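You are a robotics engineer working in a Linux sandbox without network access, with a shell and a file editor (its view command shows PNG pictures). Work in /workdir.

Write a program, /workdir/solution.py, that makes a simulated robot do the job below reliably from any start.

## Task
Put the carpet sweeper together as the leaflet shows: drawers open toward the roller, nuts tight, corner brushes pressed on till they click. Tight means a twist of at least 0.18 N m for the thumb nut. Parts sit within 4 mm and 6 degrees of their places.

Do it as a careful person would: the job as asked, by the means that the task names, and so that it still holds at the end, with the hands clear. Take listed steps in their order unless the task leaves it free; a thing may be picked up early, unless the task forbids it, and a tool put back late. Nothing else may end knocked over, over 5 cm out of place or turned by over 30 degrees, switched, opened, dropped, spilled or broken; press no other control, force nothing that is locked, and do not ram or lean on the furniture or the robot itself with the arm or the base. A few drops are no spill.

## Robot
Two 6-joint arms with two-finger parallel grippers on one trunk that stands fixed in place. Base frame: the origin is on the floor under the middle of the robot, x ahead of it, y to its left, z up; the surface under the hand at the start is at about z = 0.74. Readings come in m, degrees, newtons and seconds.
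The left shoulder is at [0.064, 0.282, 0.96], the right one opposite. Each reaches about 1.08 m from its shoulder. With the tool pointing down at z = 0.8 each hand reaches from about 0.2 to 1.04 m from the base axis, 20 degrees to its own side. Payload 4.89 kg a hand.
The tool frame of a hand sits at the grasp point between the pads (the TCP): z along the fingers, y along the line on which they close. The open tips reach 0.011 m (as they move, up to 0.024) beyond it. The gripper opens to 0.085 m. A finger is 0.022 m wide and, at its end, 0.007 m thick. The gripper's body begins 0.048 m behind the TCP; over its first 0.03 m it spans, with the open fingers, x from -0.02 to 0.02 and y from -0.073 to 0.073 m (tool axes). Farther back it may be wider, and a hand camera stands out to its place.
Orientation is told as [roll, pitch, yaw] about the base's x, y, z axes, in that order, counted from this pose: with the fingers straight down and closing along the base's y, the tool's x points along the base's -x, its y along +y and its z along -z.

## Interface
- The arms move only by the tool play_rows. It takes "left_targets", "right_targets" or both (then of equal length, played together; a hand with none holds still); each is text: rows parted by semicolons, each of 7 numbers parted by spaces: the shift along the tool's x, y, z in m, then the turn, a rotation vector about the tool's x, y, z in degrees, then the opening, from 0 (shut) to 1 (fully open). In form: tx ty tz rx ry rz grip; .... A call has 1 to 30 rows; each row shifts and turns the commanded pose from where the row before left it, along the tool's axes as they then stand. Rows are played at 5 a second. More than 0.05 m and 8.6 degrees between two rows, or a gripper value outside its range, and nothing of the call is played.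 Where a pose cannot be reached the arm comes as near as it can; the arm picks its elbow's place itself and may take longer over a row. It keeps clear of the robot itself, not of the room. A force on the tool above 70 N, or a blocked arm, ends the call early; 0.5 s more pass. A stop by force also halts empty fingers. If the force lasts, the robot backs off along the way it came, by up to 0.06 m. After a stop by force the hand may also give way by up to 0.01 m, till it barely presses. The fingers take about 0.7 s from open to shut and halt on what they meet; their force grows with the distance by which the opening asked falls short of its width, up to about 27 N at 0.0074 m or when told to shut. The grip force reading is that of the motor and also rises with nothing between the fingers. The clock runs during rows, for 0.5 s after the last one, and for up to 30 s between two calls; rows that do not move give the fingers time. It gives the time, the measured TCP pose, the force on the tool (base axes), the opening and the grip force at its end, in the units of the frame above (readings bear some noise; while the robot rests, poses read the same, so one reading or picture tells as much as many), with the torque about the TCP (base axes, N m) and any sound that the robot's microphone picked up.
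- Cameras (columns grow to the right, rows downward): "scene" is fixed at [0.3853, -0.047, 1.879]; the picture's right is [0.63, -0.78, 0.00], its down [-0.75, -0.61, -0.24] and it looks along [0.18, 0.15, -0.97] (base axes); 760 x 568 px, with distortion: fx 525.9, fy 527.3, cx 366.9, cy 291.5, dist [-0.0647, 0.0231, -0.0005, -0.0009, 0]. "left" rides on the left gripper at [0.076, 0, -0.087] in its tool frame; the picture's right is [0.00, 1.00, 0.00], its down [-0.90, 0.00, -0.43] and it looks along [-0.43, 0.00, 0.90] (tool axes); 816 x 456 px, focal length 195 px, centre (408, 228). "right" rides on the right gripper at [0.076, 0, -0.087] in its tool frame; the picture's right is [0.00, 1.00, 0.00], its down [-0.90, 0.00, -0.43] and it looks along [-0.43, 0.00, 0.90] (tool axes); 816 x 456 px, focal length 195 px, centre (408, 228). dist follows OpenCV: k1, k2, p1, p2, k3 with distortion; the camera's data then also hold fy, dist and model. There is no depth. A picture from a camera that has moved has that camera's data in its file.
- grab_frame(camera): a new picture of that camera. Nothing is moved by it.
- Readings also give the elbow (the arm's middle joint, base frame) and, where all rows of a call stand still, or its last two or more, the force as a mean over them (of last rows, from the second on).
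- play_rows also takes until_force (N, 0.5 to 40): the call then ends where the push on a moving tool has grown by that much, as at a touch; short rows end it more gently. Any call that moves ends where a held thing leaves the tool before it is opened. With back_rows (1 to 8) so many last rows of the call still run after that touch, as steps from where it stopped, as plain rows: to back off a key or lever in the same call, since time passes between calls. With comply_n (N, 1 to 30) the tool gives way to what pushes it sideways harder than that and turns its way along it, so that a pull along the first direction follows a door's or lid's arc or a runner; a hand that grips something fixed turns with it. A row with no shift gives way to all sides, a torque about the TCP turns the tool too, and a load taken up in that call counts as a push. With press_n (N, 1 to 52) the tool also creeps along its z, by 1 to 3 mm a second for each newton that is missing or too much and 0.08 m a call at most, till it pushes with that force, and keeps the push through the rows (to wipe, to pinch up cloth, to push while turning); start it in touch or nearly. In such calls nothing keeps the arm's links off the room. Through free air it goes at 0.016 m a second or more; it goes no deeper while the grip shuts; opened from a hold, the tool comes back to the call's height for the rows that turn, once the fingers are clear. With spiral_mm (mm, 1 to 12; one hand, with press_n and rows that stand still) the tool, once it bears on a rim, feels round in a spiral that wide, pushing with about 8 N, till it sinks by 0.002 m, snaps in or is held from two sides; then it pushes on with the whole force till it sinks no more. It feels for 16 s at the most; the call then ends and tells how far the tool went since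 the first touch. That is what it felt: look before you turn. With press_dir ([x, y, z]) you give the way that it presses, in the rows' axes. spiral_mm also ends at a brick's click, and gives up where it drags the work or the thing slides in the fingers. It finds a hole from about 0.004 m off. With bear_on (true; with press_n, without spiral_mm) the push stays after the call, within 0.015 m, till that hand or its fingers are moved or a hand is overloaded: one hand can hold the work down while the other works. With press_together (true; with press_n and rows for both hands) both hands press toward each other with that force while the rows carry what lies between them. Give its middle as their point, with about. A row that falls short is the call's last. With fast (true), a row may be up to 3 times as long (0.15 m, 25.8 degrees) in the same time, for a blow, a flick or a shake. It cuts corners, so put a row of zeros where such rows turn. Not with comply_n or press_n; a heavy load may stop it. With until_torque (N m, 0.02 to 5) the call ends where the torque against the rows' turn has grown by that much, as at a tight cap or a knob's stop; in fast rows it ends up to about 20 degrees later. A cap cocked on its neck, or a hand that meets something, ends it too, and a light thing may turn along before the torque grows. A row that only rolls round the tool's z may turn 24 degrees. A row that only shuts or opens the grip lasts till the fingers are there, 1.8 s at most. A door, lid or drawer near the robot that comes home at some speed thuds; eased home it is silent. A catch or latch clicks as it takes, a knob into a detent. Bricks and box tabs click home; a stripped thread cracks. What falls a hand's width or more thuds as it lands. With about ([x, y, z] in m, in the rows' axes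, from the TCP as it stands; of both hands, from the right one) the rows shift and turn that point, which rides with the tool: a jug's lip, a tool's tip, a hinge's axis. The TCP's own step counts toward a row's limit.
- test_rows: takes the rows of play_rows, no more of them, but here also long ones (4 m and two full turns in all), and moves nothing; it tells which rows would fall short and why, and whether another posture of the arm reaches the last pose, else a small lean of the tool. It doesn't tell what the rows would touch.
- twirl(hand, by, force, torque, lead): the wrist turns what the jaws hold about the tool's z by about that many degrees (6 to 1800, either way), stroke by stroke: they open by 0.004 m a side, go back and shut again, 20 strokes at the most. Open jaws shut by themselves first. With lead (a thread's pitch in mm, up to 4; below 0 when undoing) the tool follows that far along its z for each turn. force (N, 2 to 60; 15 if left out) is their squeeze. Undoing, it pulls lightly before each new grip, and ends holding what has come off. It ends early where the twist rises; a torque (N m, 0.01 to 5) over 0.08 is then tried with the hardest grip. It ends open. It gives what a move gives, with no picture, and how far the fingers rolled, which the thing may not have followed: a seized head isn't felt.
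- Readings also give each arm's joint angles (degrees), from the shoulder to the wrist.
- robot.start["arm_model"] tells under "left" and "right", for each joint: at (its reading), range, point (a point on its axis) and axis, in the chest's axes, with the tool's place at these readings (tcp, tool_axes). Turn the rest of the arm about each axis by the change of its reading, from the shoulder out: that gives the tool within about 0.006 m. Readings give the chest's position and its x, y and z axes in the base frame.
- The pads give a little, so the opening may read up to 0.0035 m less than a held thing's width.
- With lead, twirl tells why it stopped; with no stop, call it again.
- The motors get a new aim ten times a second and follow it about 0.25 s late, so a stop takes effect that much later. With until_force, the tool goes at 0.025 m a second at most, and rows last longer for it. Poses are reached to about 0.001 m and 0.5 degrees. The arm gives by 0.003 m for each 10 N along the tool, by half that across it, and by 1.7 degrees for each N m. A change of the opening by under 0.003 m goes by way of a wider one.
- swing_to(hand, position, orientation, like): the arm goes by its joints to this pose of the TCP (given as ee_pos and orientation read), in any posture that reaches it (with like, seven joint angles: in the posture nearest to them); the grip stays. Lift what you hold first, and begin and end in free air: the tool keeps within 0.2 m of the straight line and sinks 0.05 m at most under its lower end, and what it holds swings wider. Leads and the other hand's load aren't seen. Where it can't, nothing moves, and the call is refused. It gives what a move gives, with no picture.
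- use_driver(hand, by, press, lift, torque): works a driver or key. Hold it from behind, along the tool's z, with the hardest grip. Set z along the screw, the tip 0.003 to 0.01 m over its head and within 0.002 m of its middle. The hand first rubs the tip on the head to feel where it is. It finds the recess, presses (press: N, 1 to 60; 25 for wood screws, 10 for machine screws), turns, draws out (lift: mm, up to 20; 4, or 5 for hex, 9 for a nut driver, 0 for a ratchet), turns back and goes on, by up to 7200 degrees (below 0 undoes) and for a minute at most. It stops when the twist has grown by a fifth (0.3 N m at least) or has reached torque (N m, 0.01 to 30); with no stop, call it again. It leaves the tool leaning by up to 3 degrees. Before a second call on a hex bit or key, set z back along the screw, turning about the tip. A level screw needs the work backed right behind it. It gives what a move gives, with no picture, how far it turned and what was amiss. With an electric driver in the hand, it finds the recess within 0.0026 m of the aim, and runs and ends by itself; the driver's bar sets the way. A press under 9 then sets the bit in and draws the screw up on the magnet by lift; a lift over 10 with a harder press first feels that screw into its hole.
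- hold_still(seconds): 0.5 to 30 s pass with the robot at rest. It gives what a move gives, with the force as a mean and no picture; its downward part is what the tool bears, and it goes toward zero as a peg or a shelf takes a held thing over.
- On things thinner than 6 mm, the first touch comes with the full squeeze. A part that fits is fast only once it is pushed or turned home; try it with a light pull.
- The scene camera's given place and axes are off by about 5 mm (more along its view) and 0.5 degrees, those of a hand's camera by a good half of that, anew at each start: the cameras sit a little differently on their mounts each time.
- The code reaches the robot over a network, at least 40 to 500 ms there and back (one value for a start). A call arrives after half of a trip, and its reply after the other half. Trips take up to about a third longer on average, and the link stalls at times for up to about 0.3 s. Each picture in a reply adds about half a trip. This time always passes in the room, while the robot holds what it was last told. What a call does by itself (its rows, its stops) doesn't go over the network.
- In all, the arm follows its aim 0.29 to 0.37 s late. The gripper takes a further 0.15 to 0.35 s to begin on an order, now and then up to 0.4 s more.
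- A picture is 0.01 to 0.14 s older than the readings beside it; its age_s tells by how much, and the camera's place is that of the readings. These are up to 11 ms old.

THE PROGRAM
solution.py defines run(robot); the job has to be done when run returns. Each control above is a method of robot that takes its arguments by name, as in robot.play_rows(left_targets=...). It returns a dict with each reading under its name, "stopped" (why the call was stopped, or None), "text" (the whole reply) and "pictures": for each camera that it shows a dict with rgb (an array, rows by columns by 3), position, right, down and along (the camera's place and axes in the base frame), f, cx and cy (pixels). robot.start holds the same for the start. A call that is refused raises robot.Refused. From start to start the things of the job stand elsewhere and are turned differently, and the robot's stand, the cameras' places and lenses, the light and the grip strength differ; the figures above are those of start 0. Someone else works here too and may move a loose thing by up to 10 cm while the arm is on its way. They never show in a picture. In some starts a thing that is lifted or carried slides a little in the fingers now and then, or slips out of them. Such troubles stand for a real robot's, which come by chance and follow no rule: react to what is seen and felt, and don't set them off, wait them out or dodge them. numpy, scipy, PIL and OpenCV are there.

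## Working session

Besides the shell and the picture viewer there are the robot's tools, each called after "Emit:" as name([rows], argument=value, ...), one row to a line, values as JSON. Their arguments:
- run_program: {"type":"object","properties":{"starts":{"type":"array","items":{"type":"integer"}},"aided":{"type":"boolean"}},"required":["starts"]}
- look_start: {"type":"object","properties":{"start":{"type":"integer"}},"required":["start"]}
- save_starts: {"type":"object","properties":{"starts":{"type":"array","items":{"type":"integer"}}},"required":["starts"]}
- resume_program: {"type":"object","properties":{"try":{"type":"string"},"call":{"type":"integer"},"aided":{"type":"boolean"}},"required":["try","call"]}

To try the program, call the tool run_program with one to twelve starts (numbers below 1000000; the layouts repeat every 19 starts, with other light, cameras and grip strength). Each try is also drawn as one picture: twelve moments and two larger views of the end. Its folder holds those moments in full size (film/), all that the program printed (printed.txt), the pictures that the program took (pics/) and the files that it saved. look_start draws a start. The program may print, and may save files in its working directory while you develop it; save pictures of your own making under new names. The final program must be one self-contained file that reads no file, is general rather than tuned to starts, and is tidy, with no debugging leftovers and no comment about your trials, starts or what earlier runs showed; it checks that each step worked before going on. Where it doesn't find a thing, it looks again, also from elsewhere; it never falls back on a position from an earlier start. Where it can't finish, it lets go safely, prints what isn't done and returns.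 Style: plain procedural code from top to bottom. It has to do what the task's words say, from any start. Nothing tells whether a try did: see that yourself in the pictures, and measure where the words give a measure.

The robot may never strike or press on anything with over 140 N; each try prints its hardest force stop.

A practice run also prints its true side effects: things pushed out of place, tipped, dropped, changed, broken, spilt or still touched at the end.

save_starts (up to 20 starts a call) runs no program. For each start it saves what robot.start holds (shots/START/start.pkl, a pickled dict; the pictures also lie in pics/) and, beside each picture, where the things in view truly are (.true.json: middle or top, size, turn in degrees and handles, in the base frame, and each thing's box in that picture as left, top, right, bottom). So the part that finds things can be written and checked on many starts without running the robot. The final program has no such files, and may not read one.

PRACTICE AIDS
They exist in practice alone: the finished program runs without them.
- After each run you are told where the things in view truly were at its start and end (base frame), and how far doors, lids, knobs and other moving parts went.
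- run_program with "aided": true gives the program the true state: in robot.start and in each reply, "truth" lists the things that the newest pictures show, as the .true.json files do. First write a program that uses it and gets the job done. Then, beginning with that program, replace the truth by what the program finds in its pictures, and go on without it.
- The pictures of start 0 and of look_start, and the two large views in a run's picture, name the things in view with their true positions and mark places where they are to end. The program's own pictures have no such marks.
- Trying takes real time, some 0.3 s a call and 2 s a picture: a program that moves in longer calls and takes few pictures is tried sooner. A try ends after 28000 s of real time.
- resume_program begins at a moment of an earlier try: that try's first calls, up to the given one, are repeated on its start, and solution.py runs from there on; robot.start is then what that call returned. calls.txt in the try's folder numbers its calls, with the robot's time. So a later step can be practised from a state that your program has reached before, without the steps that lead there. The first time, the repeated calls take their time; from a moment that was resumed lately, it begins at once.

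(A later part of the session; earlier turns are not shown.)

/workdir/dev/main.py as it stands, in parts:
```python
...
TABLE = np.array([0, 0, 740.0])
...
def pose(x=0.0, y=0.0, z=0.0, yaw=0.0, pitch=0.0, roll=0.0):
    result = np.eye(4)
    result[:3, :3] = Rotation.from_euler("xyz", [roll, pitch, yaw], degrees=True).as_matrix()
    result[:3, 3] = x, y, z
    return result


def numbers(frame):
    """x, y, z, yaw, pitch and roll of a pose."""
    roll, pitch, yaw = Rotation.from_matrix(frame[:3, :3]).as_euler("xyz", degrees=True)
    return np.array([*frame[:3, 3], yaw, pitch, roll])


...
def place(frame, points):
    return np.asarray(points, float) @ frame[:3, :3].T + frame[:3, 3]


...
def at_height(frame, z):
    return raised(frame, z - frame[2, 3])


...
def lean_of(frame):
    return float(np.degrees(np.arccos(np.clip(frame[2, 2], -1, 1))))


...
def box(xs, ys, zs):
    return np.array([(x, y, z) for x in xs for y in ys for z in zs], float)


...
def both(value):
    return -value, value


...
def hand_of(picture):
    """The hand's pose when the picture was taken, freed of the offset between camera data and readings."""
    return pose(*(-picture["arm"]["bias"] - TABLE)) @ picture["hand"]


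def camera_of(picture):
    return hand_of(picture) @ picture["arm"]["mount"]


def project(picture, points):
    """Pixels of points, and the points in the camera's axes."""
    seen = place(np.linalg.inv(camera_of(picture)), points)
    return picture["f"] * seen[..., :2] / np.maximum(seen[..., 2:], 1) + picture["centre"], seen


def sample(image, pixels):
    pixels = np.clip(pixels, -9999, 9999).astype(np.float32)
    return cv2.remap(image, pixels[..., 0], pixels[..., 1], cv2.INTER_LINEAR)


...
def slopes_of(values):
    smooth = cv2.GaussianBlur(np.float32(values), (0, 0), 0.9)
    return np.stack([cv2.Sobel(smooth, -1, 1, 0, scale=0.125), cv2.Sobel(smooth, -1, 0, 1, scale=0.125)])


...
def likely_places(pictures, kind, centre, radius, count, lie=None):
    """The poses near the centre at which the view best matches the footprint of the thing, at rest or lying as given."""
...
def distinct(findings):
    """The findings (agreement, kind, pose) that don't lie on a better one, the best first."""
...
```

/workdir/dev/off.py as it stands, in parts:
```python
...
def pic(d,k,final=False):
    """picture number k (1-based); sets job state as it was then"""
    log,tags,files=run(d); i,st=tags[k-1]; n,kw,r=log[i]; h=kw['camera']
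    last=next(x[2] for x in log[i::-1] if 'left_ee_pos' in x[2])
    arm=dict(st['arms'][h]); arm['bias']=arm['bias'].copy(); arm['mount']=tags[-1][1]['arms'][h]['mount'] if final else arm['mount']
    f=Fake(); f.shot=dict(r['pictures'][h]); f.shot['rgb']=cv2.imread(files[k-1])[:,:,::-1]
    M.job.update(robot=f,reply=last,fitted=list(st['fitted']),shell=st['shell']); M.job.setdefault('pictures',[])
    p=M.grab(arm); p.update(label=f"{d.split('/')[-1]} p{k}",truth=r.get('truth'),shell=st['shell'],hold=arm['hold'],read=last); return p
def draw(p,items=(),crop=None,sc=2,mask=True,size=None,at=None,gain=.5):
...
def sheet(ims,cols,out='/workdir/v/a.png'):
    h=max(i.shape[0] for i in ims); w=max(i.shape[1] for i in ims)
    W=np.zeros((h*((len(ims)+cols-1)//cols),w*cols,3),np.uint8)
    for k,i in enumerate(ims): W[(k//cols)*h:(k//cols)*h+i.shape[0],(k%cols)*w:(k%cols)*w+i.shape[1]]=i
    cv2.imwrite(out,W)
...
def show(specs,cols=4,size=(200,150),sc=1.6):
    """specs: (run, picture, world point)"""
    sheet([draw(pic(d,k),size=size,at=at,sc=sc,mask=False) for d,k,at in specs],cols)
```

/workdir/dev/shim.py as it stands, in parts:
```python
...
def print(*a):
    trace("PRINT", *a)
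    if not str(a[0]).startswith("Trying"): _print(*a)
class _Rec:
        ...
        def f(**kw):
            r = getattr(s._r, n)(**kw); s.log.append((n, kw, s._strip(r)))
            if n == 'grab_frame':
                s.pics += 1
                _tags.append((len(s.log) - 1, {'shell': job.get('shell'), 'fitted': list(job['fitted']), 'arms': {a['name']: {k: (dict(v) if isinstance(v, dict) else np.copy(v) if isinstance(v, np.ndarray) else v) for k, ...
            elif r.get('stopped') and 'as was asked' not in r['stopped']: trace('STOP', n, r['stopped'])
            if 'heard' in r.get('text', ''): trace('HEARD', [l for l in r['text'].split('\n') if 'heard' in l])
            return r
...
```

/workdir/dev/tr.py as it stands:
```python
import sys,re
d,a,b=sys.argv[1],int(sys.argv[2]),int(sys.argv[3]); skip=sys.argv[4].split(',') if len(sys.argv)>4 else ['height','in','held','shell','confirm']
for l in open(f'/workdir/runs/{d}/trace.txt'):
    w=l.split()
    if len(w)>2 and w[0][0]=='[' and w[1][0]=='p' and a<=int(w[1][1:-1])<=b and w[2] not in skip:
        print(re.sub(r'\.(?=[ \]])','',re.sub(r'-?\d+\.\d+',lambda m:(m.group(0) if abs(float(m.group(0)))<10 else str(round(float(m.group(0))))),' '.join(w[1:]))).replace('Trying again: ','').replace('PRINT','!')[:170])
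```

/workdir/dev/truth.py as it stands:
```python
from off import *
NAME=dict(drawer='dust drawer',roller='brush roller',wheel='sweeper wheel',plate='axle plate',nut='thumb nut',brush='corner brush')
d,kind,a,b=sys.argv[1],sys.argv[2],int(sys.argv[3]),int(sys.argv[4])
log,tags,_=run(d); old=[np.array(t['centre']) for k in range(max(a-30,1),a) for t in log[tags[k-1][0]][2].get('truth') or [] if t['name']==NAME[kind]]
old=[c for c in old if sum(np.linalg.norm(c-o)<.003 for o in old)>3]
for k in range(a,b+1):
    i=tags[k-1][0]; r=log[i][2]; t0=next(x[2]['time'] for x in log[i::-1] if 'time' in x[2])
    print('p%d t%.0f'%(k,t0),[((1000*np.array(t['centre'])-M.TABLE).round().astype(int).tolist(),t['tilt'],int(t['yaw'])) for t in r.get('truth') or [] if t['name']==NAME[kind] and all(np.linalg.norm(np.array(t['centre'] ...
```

View /workdir/v/a.png

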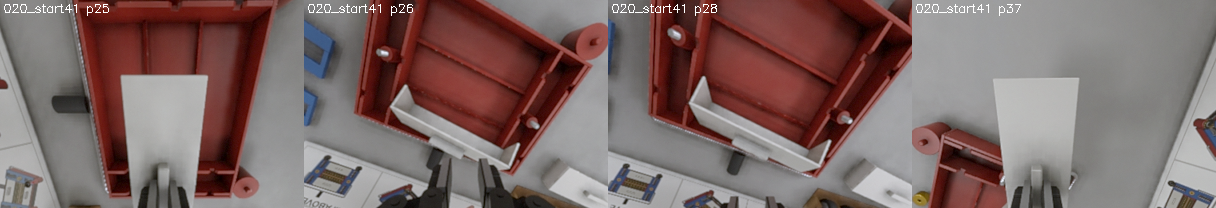

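```bash
cd /workdir/dev && python3 tr.py 020_start48 29 56 height,STOP,leads,close,in,held,confirm | head -24;  python3 truth.py 020_start48 drawer 36 56 | awk '{k=$0; sub(/^p[0-9]+ t[0-9]+ /,"",k); if(k!=p && k!="[]")print; p=k}' | head -8; python3 - <<'EOF'
from off import *
d='020_start48'
show([(d,k,(585,-163,24)) for k in (44,45,46,47)],size=(240,180),sc=1.3)
EOF
```

```text
p29] drawer side 0.88
p30] plan drawer [ 893 401 0 -169 0 0 ] left [11 -0 -0 ] [522 102 59 -90 0 0 ] spot
p31] width 8.00
p32] set down [-0.2 0.3 -0 -0 0.2 0.1]
p34] drawer side 1.31
p35] drawer side 1.31
p35] plan drawer [521 102 0 90 0 -0 ] right [90 0 -0] [ 870 -129 63 -88 -0 0 ]
p36] width 8.30
p37] ! the right hand was stopped: stopped in row 30 (right hand): the held thing left the tool; the commanded pose is now the measured one.
p38] shell [-0.2 0.4 -0.2] 1.00
p44] stray? tilted drawer 0.50 [ 794 23 24 -179 0.4 37]
p47] stray? tilted drawer 0.60 [ 746 -132 33 91 -2.6 2.5]
p56] suspects [ 69 585 -150 15] [ 61 742 -131 14] [ 40 628 571 14] [ 37 396 385 14] [ 22 450 431 43]
p36 t209 [([521, 103, 24], 0, 90)]
p38 t233 [([585, -163, 23], 151, -178)]
```

View /workdir/v/a.png

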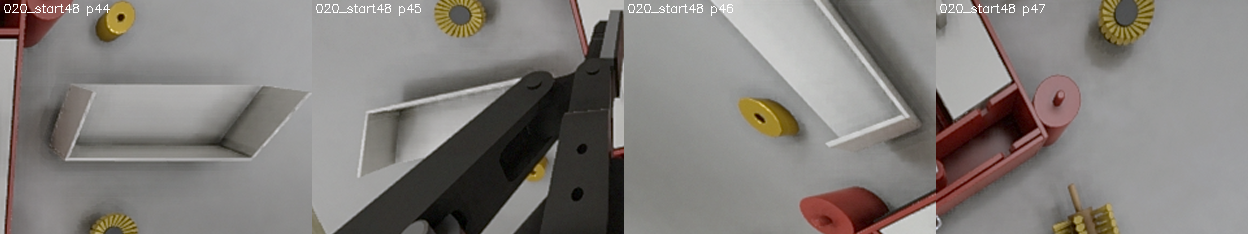

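```bash
cd /workdir
cd dev && cat > crease.py <<'EOF'
from off import *
from main import *
SHAPE = box(both(82.4), both(26.5), (0, 34.6))


def lines_of(corners):
    """Points about 12 mm apart on the edges of a box, each with the edge's direction."""
    rows = []
    for first in corners:
        for side in corners - first:
            if np.count_nonzero(side) == 1 and side.sum() > 0:
                count = int(side.sum() / 12) + 1
                rows += [[*(first + side * (index + 0.5) / count), *np.sign(side)] for index in range(count)]
    return np.array(rows)


CREASES = np.float32([row for row in lines_of(SHAPE) if not (row[3] and row[1] < 0 and row[2] == 0)]
                     + [row for row in lines_of(box(both(24.3), both(3.7), [48])) if row[3]])
SKIN = np.float32(np.vstack([box((-70, -25, 25, 70), (-18, 0, 18), [34]), box((-70, -25, 25, 70), [26], [12])]))


def crease_maps(picture, blurs):
    """For each blur: the way and strength of the edges at each pixel (at the doubled angle), and how white it is."""
    image = picture["image"]
    across, down = slopes_of(image.min(2))
    white = (image.min(2) > 0.5) & (np.ptp(image, axis=2) < 0.25 * image.max(2))
    near_white = cv2.dilate(np.float32(white), np.ones((5, 5)))
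    ways = np.dstack([across ** 2 - down ** 2, 2 * across * down]) * (near_white / (across ** 2 + down ** 2 + EPS ** 2))[..., None]
    return [np.dstack([cv2.GaussianBlur(ways, (0, 0), blur), white, picture["free"]]).astype(np.float32) for blur in blurs]

EPS=0.015
def crease_match(pictures, maps, frames):
    """How well the pictures show the creases of a drawer at each of many poses, from 0 to 1."""
    marks = np.zeros((4, len(frames)))
    for picture, layers in zip(pictures, maps):
        views = np.float32(np.linalg.inv(camera_of(picture)) @ frames)
        axes, origins = views[:, :3, :3].transpose(0, 2, 1), views[:, None, :3, 3]
        seen = np.vstack([CREASES[:, :3], SKIN]) @ axes + origins
        flat = seen[..., :2] / np.maximum(seen[..., 2:], 1)
        found = sample(layers, picture["f"] * flat + picture["centre"])
        lines, skin = found[:, :len(CREASES)], found[:, len(CREASES):]
        ways = CREASES[:, 3:] @ axes
        x, y = (ways[..., :2] - flat[:, :len(CREASES)] * ways[..., 2:]).transpose(2, 0, 1)
        strength = -(lines[..., 0] * (x * x - y * y) + lines[..., 1] * 2 * x * y) / (x * x + y * y + 1e-6)
        sight = -origins @ views[:, :3, :3] - CREASES[:, :3] + 1e-3
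        exits = (np.where(sight > 0, SHAPE[-1], SHAPE[0]).astype(np.float32) - CREASES[:, :3]) / sight
        walls = np.where((sight > 0) | [True, False, False], exits, np.inf).min(2)
        shown = np.where(CREASES[:, 2] > 40, sight[..., 2] > -0.4 * abs(sight[..., 1]), (exits.min(2) < 1e-3) | (walls > exits.min(2)))
        weight = shown * lines[..., 3] * np.hypot(x, y)
        marks += [(weight * strength).sum(1), weight.sum(1), (skin[..., 2] * skin[..., 3]).sum(1), skin[..., 3].sum(1)]
    return marks[0] / (marks[1] + 20) * (marks[2] / (marks[3] + 1)) ** 2


def nudges(changes):
    result = np.tile(np.eye(4), (len(changes), 1, 1))
    result[:, :3, :3] = Rotation.from_rotvec(changes[:, 3:6], degrees=True).as_matrix()
    result[:, :3, 3] = changes[:, :3]
    return result

MIDDLE=pose(z=17.3)
FLIPS=np.array([pose(),pose(yaw=180),pose(roll=180),pose(pitch=180)])
def fit_creases(pictures, maps, rough, blurs, N=1500):
    chance = np.random.default_rng(0)
    first = nudges(chance.normal(size=(4*N, 6)) * [12, 18, 14, 0, 4, 4])
    frames = rough @ first @ nudges(np.outer(chance.uniform(-180, 180, 4*N), [0, 0, 0, 1, 0, 0]))
    for step, blur in enumerate(blurs):
        own = frames @ np.linalg.inv(MIDDLE)
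        marks = crease_match(pictures, [layers[step] for layers in maps], own)
        marks *= (own[:, 2, :3] @ SHAPE.T + own[:, 2, 3:]).min(1) > -4
        order = np.argsort(-marks)[:max(int(12 * blur), 8)]
        best = frames[order]
        if step == len(blurs) - 1: return marks[order[0]], own[order[0]]
        spread = blur * chance.uniform(0.1, 1, (N, 1)) * [3, 1.5, 2, 3, 1, 0.8]
        frames = np.vstack([best, best[chance.integers(len(best), size=N)] @ nudges(chance.normal(size=(N, 6)) * spread) @ FLIPS[chance.choice(4, N, p=[.55,.15,.15,.15])]])

BLURS=(4,4,3,3,2,2,1.4,1.4,1,1,.7,.7)
def find_drawers(pictures, centre, radius):
    seeds=[at_height(r,rise+25) for name in("drawer","shaded drawer") for rise in (0,25) for r in likely_places(pictures,name,centre,radius,3,pose(z=rise))]
    seeds=[f for _,_,f in distinct([(0,'nut',s) for s in seeds])]
    maps=[crease_maps(p,BLURS) for p in pictures]
    return [fit_creases(pictures,maps,s,BLURS) for s in seeds],seeds
CASES=[('019_start20',29),('019_start26',28),('019_start36',35),('019_start23',28),('019_start34',36),('019_start34',41),('019_start19',28),('019_start22',37),('020_start41',29),('020_start48',60),('019_start35',63),('018_start12',38)]
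def one(a):
    import time
    d,k=a; P=[pic(d,j) for j in (k-2,k-1,k)]; c=place(hand_of(P[1]),[-76.3+27,0,86.7-225]); t0=time.time()
    T={tuple(t['centre']):t for p in P for t in p['truth'] if t['name']=='dust drawer'}
    T=[(1000*np.array(t['centre'])-TABLE,t['tilt']) for t in T.values()]
    F,seeds=find_drawers(P,c,160); out=f'{d} p{k} {time.time()-t0:.0f}s {len(seeds)} seeds:'
    cen=lambda f:place(f,[0,0,24])
    for t,tilt in T:
        if np.linalg.norm((t-c)[:2])>170: continue
        near=[(s,f) for s,f in F if np.linalg.norm(cen(f)-t)<45]
        out+=f' [z{t[2]:.0f} t{tilt} seed {min(np.linalg.norm((s[:3,3]-t)[:2]) for s in seeds):.0f}:'+''.join(f' {s:.2f} e{np.linalg.norm(cen(f)-t):.0f} t{lean_of(f):.0f};' for s,f in sorted(near,key=lambda x:-x[0])[:3])+']'
    out+=' false %.2f'%max([s for s,f in F if all(np.linalg.norm(cen(f)-t)>=45 for t,_ in T)]+[0])
    return out
if __name__=='__main__':
    from multiprocessing import Pool
    cv2.setNumThreads(1)
    with Pool(2) as p:
        for r in p.imap(one,CASES): print(r)
EOF
export OMP_NUM_THREADS=1 OPENBLAS_NUM_THREADS=1; time python3 crease.py
```

```text
019_start20 p29 22s 5 seeds: [z48 t89 seed 16: 0.65 e3 t89; 0.64 e0 t90;] false 0.44
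019_start26 p28 15s 3 seeds: [z36 t170 seed 4: 0.54 e13 t99;] false 0.34
019_start36 p35 22s 5 seeds: [z51 t133 seed 21: 0.62 e3 t133;] [z27 t0 seed 2: 0.74 e1 t2; 0.74 e1 t1; 0.37 e25 t74;] false 0.29
019_start23 p28 11s 2 seeds: [z45 t33 seed 4: 0.83 e2 t32;] false 0.28
019_start34 p36 11s 2 seeds: [z27 t0 seed 1: 0.79 e1 t5;] [z44 t33 seed 3: 0.78 e1 t34;] false 0.00
019_start34 p41 15s 3 seeds: [z14 t37 seed 3: 0.42 e19 t14; 0.42 e19 t14;] false 0.32
019_start19 p28 11s 2 seeds: [z31 t17 seed 4: 0.73 e1 t15; 0.65 e8 t9;] false 0.00
019_start22 p37 15s 3 seeds: [z24 t0 seed 1: 0.82 e1 t2; 0.82 e1 t2;] false 0.41
020_start41 p29 29s 7 seeds: [z54 t54 seed 89:] false 0.44
020_start48 p60 21s 5 seeds: [z23 t151 seed 22: 0.64 e3 t143;] [z27 t0 seed 6: 0.67 e3 t2; 0.50 e5 t60;] false 0.40
019_start35 p63 14s 3 seeds: [z36 t72 seed 122:] [z27 t0 seed 4: 0.72 e2 t2; 0.72 e3 t1;] false 0.36
018_start12 p38 18s 4 seeds: [z27 t0 seed 3: 0.69 e2 t2;] [z43 t33 seed 9: 0.73 e2 t35; 0.73 e2 t35; 0.73 e2 t35;] false 0.00
real	1m49.702s
user	3m11.029s
sys	0m6.549s
```

```bash
cd /workdir/dev && python3 - <<'EOF'
s=open('crease.py').read()
s=s.replace("""        order = np.argsort(-marks)[:max(int(12 * blur), 8)]
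""","""        order = np.argsort(-marks)
        postures = np.round(np.arctan2(own[order, 2, 1], own[order, 2, 2]) * 4) + 100 * (own[order, :3, 0] @ rough[:3, 0] > 0)
        order = order[np.sort(np.unique(postures, return_index=True)[1])[:int(6 * blur)]]
""")
s=s.replace("p=[.55,.15,.15,.15]","p=[.7,.1,.1,.1]")
s=s.replace("""seeds=[at_height(r,rise+25) for name in("drawer","shaded drawer") for rise in (0,25) for r in likely_places(pictures,name,centre,radius,3,pose(z=rise))]""",
"""seeds=[pose(*place(r,[0,0,30]),numbers(r)[3]) for name in("drawer","shaded drawer") for lie in (pose(z=-5),pose(z=20),pose(z=30,roll=60)) for r in likely_places(pictures,name,centre,radius,3,lie)]""")
s=s.replace("('020_start41',29)","('020_start41',29),('020_start41',32)")
open('crease.py','w').write(s)
EOF
export OMP_NUM_THREADS=1 OPENBLAS_NUM_THREADS=1; python3 crease.py | cut -c5-170
```

```text
start20 p29 27s 6 seeds: [z48 t89 seed 17: 0.52 e11 t89; 0.49 e18 t88;] false 0.43
start26 p28 19s 4 seeds: [z36 t170 seed 7: 0.65 e8 t170; 0.65 e8 t171;] false 0.32
start36 p35 23s 5 seeds: [z51 t133 seed 24: 0.51 e15 t132;] [z27 t0 seed 2: 0.74 e1 t2; 0.74 e1 t2; 0.74 e2 t1;] false 0.33
start23 p28 17s 3 seeds: [z45 t33 seed 7: 0.82 e2 t33;] false 0.39
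start34 p36 19s 4 seeds: [z27 t0 seed 5: 0.79 e1 t5; 0.79 e1 t5;] [z44 t33 seed 3: 0.78 e1 t34; 0.78 e1 t34;] false 0.00
start34 p41 15s 3 seeds: [z14 t37 seed 3: 0.42 e19 t15; 0.42 e18 t14;] false 0.31
start19 p28 12s 2 seeds: [z31 t17 seed 4: 0.73 e2 t16; 0.73 e2 t17;] false 0.00
start22 p37 15s 3 seeds: [z24 t0 seed 1: 0.82 e1 t2; 0.82 e1 t2; 0.82 e1 t1;] false 0.00
start41 p29 31s 8 seeds: [z54 t54 seed 93:] false 0.44
start41 p32 26s 7 seeds: [z54 t54 seed 89: 0.50 e14 t90; 0.45 e19 t90;] false 0.45
start48 p60 35s 7 seeds: [z23 t151 seed 15: 0.64 e3 t143; 0.63 e2 t143; 0.25 e34 t164;] [z27 t0 seed 7: 0.67 e1 t2; 0.67 e3 t1;] false 0.19
start35 p63 22s 4 seeds: [z36 t72 seed 109:] [z27 t0 seed 4: 0.72 e2 t1; 0.72 e2 t2;] false 0.41
start12 p38 19s 3 seeds: [z27 t0 seed 6: 0.69 e2 t1;] [z43 t33 seed 9: 0.73 e2 t35; 0.72 e2 t35;] false 0.00
```

```bash
cd /workdir/dev && python3 - <<'EOF'
s=open('crease.py').read()
a=s.index("def fit_creases"); b=s.index("CASES=")
s=s[:a]+'''BLURS=(4,3,2,1.4,1,.7)
def evolve(pictures, maps, frames, rounds, chance):
    """Keeps the best of many poses and varies them, round by round. Gives the marks and poses kept, the best first."""
    for level, kept, count in rounds:
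        own = frames @ np.linalg.inv(MIDDLE)
        marks = np.concatenate([crease_match(pictures, [layers[level] for layers in maps], some) for some in np.array_split(own, len(own) // 1000 + 1)])
        marks *= (own[:, 2, :3] @ SHAPE.T + own[:, 2, 3:]).min(1) > -4
        order = np.argsort(-marks)
        niches = np.round(np.c_[frames[order, :2, 3] / 30, frames[order, 2, 1:3] * 3, frames[order, :2, 0]])
        order = order[np.sort(np.unique(niches, axis=0, return_index=True)[1])[:kept]]
        changes = chance.normal(size=(count, 6)) * [4, 1.5, 2, 3.5, 1, 0.8] * BLURS[level] * chance.uniform(0.1, 1, (count, 1))
        changes[::4] = np.outer(chance.normal(size=len(changes[::4])), [12, 0, 0, 0, 0, 0])
        frames = np.vstack([frames[order], chance.choice(frames[order], count) @ nudges(changes) @ chance.choice(FLIPS, count, p=[.7,.1,.1,.1])])
    return marks[order], own[order]

def scattered(chance, count, spreads):
    return nudges(chance.uniform(-1, 1, (count, 6)) * spreads) @ nudges(np.outer(chance.uniform(-180, 180, count), [0, 0, 0, 1, 0, 0]))

def find_drawers(pictures, centre, radius):
    chance = np.random.default_rng(0)
    maps=[crease_maps(p,BLURS) for p in pictures]
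    frames = pose(*centre[:2], 42) @ scattered(chance, 40000, [radius, radius, 25, 0, 0, 90])
    marks, frames = evolve(pictures, maps, frames, [(0, 600, 10000), (0, 400, 6000), (1, 300, 4000), (1, 300, 1)], chance)
    seeds = [f @ MIDDLE for _, _, f in distinct([(m, 'drawer', f) for m, f in zip(marks, frames)])[:4]]
    out=[]
    for seed in seeds:
        frames = np.vstack([[seed], pose(*seed[:3, 3], numbers(seed)[3]) @ scattered(chance, 4000, [25, 30, 20, 0, 6, 6])])
        marks, frames = evolve(pictures, maps, frames, [(level, 40 // (level + 1), 1200) for level in range(6) for _ in range(2)], chance)
        out.append((marks[0], frames[0]))
    return out, seeds
'''+s[b:]
open('crease.py','w').write(s)
EOF
export OMP_NUM_THREADS=1 OPENBLAS_NUM_THREADS=1; python3 crease.py | cut -c5-150
```

```text
start20 p29 26s 4 seeds: [z48 t89 seed 10: 0.51 e9 t87;] false 0.44
start26 p28 26s 4 seeds: [z36 t170 seed 5: 0.65 e8 t171;] false 0.43
start36 p35 22s 4 seeds: [z51 t133 seed 15: 0.52 e12 t133;] [z27 t0 seed 6: 0.69 e3 t6;] false 0.38
start23 p28 22s 4 seeds: [z45 t33 seed 5: 0.82 e2 t32;] false 0.41
start34 p36 22s 4 seeds: [z27 t0 seed 4: 0.78 e2 t5;] [z44 t33 seed 4: 0.78 e1 t34;] false 0.44
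start34 p41 23s 4 seeds: [z14 t37 seed 22: 0.41 e17 t14; 0.31 e35 t70;] false 0.31
start19 p28 21s 4 seeds: [z31 t17 seed 5: 0.73 e2 t15; 0.72 e2 t15; 0.65 e8 t8;] false 0.33
start22 p37 22s 4 seeds: [z24 t0 seed 2: 0.82 e1 t2; 0.82 e1 t2;] false 0.41
start41 p29 24s 4 seeds: [z54 t54 seed 8: 0.71 e2 t53;] false 0.44
start41 p32 23s 4 seeds: [z54 t54 seed 11: 0.64 e8 t52; 0.60 e12 t52;] false 0.37
start48 p60 21s 4 seeds: [z23 t151 seed 4: 0.64 e2 t142; 0.63 e3 t145; 0.61 e4 t145;] [z27 t0 seed 13: 0.67 e2 t2;] false 0.00
start35 p63 21s 4 seeds: [z36 t72 seed 66:] [z27 t0 seed 10: 0.70 e3 t3;] false 0.46
start12 p38 21s 4 seeds: [z27 t0 seed 1: 0.69 e3 t1; 0.47 e4 t126;] [z43 t33 seed 1: 0.72 e2 t34;] false 0.44
```

```bash
cd /workdir/dev && cat > crv.py <<'EOF'
from crease import *
def view(a):
    d,k=a; P=[pic(d,j) for j in (k-2,k-1,k)]; c=place(hand_of(P[1]),[-76.3+27,0,86.7-225])
    T=[(1000*np.array(t['centre'])-TABLE,t['tilt']) for t in P[1]['truth'] if t['name']=='dust drawer' and t['tilt']>5][0][0]
    F,_=find_drawers(P,c,160); s,f=max([x for x in F if np.linalg.norm(place(x[1],[0,0,24])-T)<45],key=lambda x:x[0])
    print(d,round(s,2),place(np.linalg.inv(f),T)-[0,0,24],numbers(f))
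    ims=[]
    for p in P[:2]:
        im=draw(p,sc=1.5,mask=False)
        for u,v in project(p,place(f,CREASES[:,:3]))[0]: cv2.circle(im,(int((u+.5)*1.5),int((v+.5)*1.5)),1,(0,200,0),-1)
        u,v=project(p,T[None])[0][0]*1.5; u=int(np.clip(u-150,0,1224-300)); v=int(np.clip(v-150,0,684-300)); ims.append(im[v:v+300,u:u+300])
    return np.vstack(ims)
if __name__=='__main__':
    from multiprocessing import Pool
    cv2.setNumThreads(1)
    with Pool(2) as p: sheet(p.map(view,[CASES[i] for i in map(int,sys.argv[1:])]),4)
EOF
export OMP_NUM_THREADS=1 OPENBLAS_NUM_THREADS=1; python3 crv.py 0 1 2 10
```

```text
019_start20 0.51 [-0.99 -9.17 -0.43] [853.85  83.29  37.77 -92.97   0.47 -87.42]
020_start48 0.64 [ 1.33 -0.29 -1.58] [ 585.83 -148.84   40.41 -178.33    0.31 -141.66]
019_start26 0.65 [ 2.06  2.93 -7.04] [ 789.29   -7.81   53.29  -74.65    7.34 -174.49]
019_start36 0.52 [  2.99  -4.13 -10.8 ] [ 754.53   25.74   57.4   -54.95    6.5  -133.56]
```

View /workdir/v/a.png

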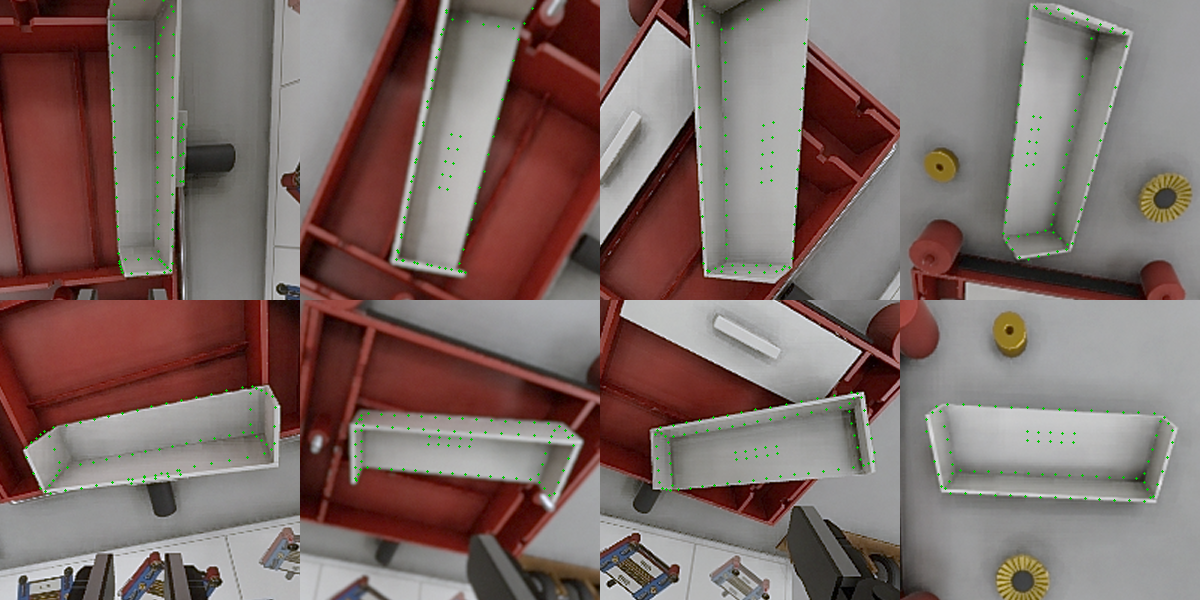

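```bash
cd /workdir/dev && python3 - <<'EOF'
s=open('crease.py').read()
s=s.replace("SHAPE = box(both(82.4), both(26.5), (0, 34.6))","""W=float(os.environ.get('W',2.5))
SHAPE = box(both(82.75), both(26.85), (0, 34.9))
HOLLOW = box(both(82.75-W), (-26.85, 26.85-W), (0, 34.9-W))""")
a=s.index("CREASES = "); b=s.index("SKIN =")
s=s[:a]+'''CREASES = np.float32([[*row, *corners[0], *corners[-1], corners is HOLLOW] for corners in (SHAPE, HOLLOW) for row in lines_of(corners) if not (row[3] and row[1] < 0 and row[2] == 0)]
                     + [[*row, *SHAPE[0], *SHAPE[-1], 0] for row in lines_of(box(both(24.3), both(3.7), [48])) if row[3]])
'''+s[b:]
s=s.replace("side.sum() / 12","side.sum() / 18").replace("CREASES[:, 3:] @ axes","CREASES[:, 3:6] @ axes")
a=s.index("        exits = "); b=s.index("        weight = shown")
s=s[:a]+'''        exits = (np.where(sight > 0, CREASES[:, 9:12], CREASES[:, 6:9]) - CREASES[:, :3]) / sight
        x_exit, y_exit, z_exit = exits.transpose(2, 0, 1)
        first = np.minimum(np.minimum(x_exit, y_exit), z_exit)
        through_opening = (y_exit == first) & (sight[..., 1] < 0) | (z_exit == first) & (sight[..., 2] < 0)
        shown = np.where(CREASES[:, 12], through_opening, first < 1e-4)
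'''+s[b:]
s=s.replace("('019_start34',41),","").replace("('019_start22',37),","").replace(",('018_start12',38)","")
open('crease.py','w').write(s)
EOF
export OMP_NUM_THREADS=1 OPENBLAS_NUM_THREADS=1; for w in 2 3; do W=$w python3 crease.py | cut -c5-150; done
```

```text
start20 p29 15s 4 seeds: [z48 t89 seed 4: 0.55 e10 t90;] false 0.43
start26 p28 15s 4 seeds: [z36 t170 seed 2: 0.66 e8 t169;] false 0.42
start36 p35 15s 4 seeds: [z51 t133 seed 6: 0.57 e9 t123;] [z27 t0 seed 4: 0.70 e2 t2;] false 0.37
start23 p28 15s 4 seeds: [z45 t33 seed 5: 0.79 e1 t33;] false 0.39
start34 p36 16s 4 seeds: [z27 t0 seed 3: 0.78 e1 t3;] [z44 t33 seed 4: 0.76 e1 t35;] false 0.42
start19 p28 15s 4 seeds: [z31 t17 seed 5: 0.71 e0 t14; 0.71 e2 t13;] false 0.31
start41 p29 13s 4 seeds: [z54 t54 seed 7: 0.73 e1 t54;] false 0.44
start41 p32 13s 4 seeds: [z54 t54 seed 9: 0.70 e6 t55; 0.60 e10 t54;] false 0.37
start48 p60 18s 4 seeds: [z23 t151 seed 9: 0.67 e2 t143; 0.67 e3 t144; 0.66 e1 t140;] [z27 t0 seed 15: 0.66 e2 t0;] false 0.00
start35 p63 17s 4 seeds: [z36 t72 seed 13: 0.46 e4 t72;] [z27 t0 seed 5: 0.70 e5 t11;] false 0.46
start20 p29 14s 4 seeds: [z48 t89 seed 5: 0.60 e3 t89;] false 0.39
start26 p28 16s 4 seeds: [z36 t170 seed 2: 0.66 e7 t168;] false 0.42
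start36 p35 14s 4 seeds: [z51 t133 seed 6: 0.58 e7 t129;] [z27 t0 seed 4: 0.70 e2 t1;] false 0.37
start23 p28 14s 4 seeds: [z45 t33 seed 5: 0.79 e2 t33;] false 0.38
start34 p36 18s 4 seeds: [z27 t0 seed 7: 0.78 e1 t4;] [z44 t33 seed 4: 0.75 e1 t35;] false 0.41
start19 p28 19s 4 seeds: [z31 t17 seed 1: 0.71 e1 t14; 0.70 e0 t14;] false 0.31
start41 p29 14s 4 seeds: [z54 t54 seed 11: 0.70 e2 t55; 0.69 e2 t54;] false 0.41
start41 p32 14s 4 seeds: [z54 t54 seed 3: 0.70 e4 t54; 0.68 e5 t54;] false 0.38
start48 p60 15s 4 seeds: [z23 t151 seed 3: 0.66 e1 t141; 0.65 e1 t143; 0.37 e30 t85;] [z27 t0 seed 16: 0.65 e2 t1;] false 0.00
start35 p63 16s 4 seeds: [z36 t72 seed 11: 0.43 e3 t76;] [z27 t0 seed 3: 0.71 e4 t10;] false 0.45
```

```bash
cd /workdir/dev && cat > crz.py <<'EOF'
from crease import *
def view(a):
    d,k=a; P=[pic(d,j) for j in (k-2,k-1,k)]; c=place(hand_of(P[1]),[-76.3+27,0,86.7-225])
    T=[(1000*np.array(t['centre'])-TABLE,t['tilt']) for t in P[1]['truth'] if t['name']=='dust drawer' and t['tilt']>5][0][0]
    F,_=find_drawers(P,c,160); s,f=max([x for x in F if np.linalg.norm(place(x[1],[0,0,24])-T)<45],key=lambda x:x[0])
    maps=[crease_maps(p,[.7])[0] for p in P]; out=f'{d} {s:.2f} err {np.round(place(f,[0,0,24])-T,1)}\n'
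    ch=np.random.default_rng(1)
    for dz in (-12,-8,-4,0,4):
        g=pose(*(T-place(f,[0,0,24])+[0,0,dz]))@f@MIDDLE
        for sc in (1.5,1,1,.6,.6,.3):
            C=np.tile(g,(600,1,1))@nudges(ch.normal(size=(600,6))*[1,0,0,3,1,.7]*sc); C[:,:2,3]+=ch.normal(size=(600,2))*sc; C[:,2,3]=g[2,3]; C[0]=g
            m=crease_match(P,maps,C@np.linalg.inv(MIDDLE)); g=C[m.argmax()]
        out+=f'  dz{dz}: {m.max():.3f} t{lean_of(g):.0f}'
    return out
if __name__=='__main__':
    from multiprocessing import Pool
    cv2.setNumThreads(1)
    with Pool(2) as p: print(*p.map(view,[CASES[i] for i in map(int,sys.argv[1:])]),sep='\n')
EOF
export OMP_NUM_THREADS=1 OPENBLAS_NUM_THREADS=1; W=3 python3 crz.py 0 1 2 7
```

```text
019_start20 0.60 err [ 0.2 -1.  -3.1]
  dz-12: 0.528 t89  dz-8: 0.572 t89  dz-4: 0.622 t90  dz0: 0.650 t89  dz4: 0.626 t89
019_start26 0.66 err [ 0.8  4.3 -5.1]
  dz-12: 0.624 t165  dz-8: 0.665 t165  dz-4: 0.679 t167  dz0: 0.659 t170  dz4: 0.652 t171
019_start36 0.58 err [ 3.1  2.5 -6.2]
  dz-12: 0.537 t138  dz-8: 0.586 t131  dz-4: 0.618 t131  dz0: 0.668 t134  dz4: 0.591 t135
020_start41 0.70 err [ 1.5  2.6 -2.4]
  dz-12: 0.619 t54  dz-8: 0.663 t55  dz-4: 0.718 t55  dz0: 0.744 t54  dz4: 0.722 t54
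```

```bash
cd /workdir; ls; ls dev src
```

```text
dev
pics
runs
shots
solution.py
src
start0
v
dev:
bias.py
bias2.py
build.py
cal0.pkl
collect.py
crease.py
crv.py
crz.py
drops.py
exp2.py
exp3.py
exp4.py
explib.py
g_shell.pkl
g_shell2.pkl
g_shell3.pkl
inhand.py
m_parts.py
m_shell.py
m_shell2.py
m_shell3.py
main.py
main_old.py
meas.py
mont.py
off.py
ortho.py
plans.py
seated.py
shim.py
src_018
src_019
strays.py
strays2.py
summ.py
t.py
t2.py
tr.py
truth.py

src:
10_base.py
20_vision.py
30_motion.py
40_look.py
50_task.py
```

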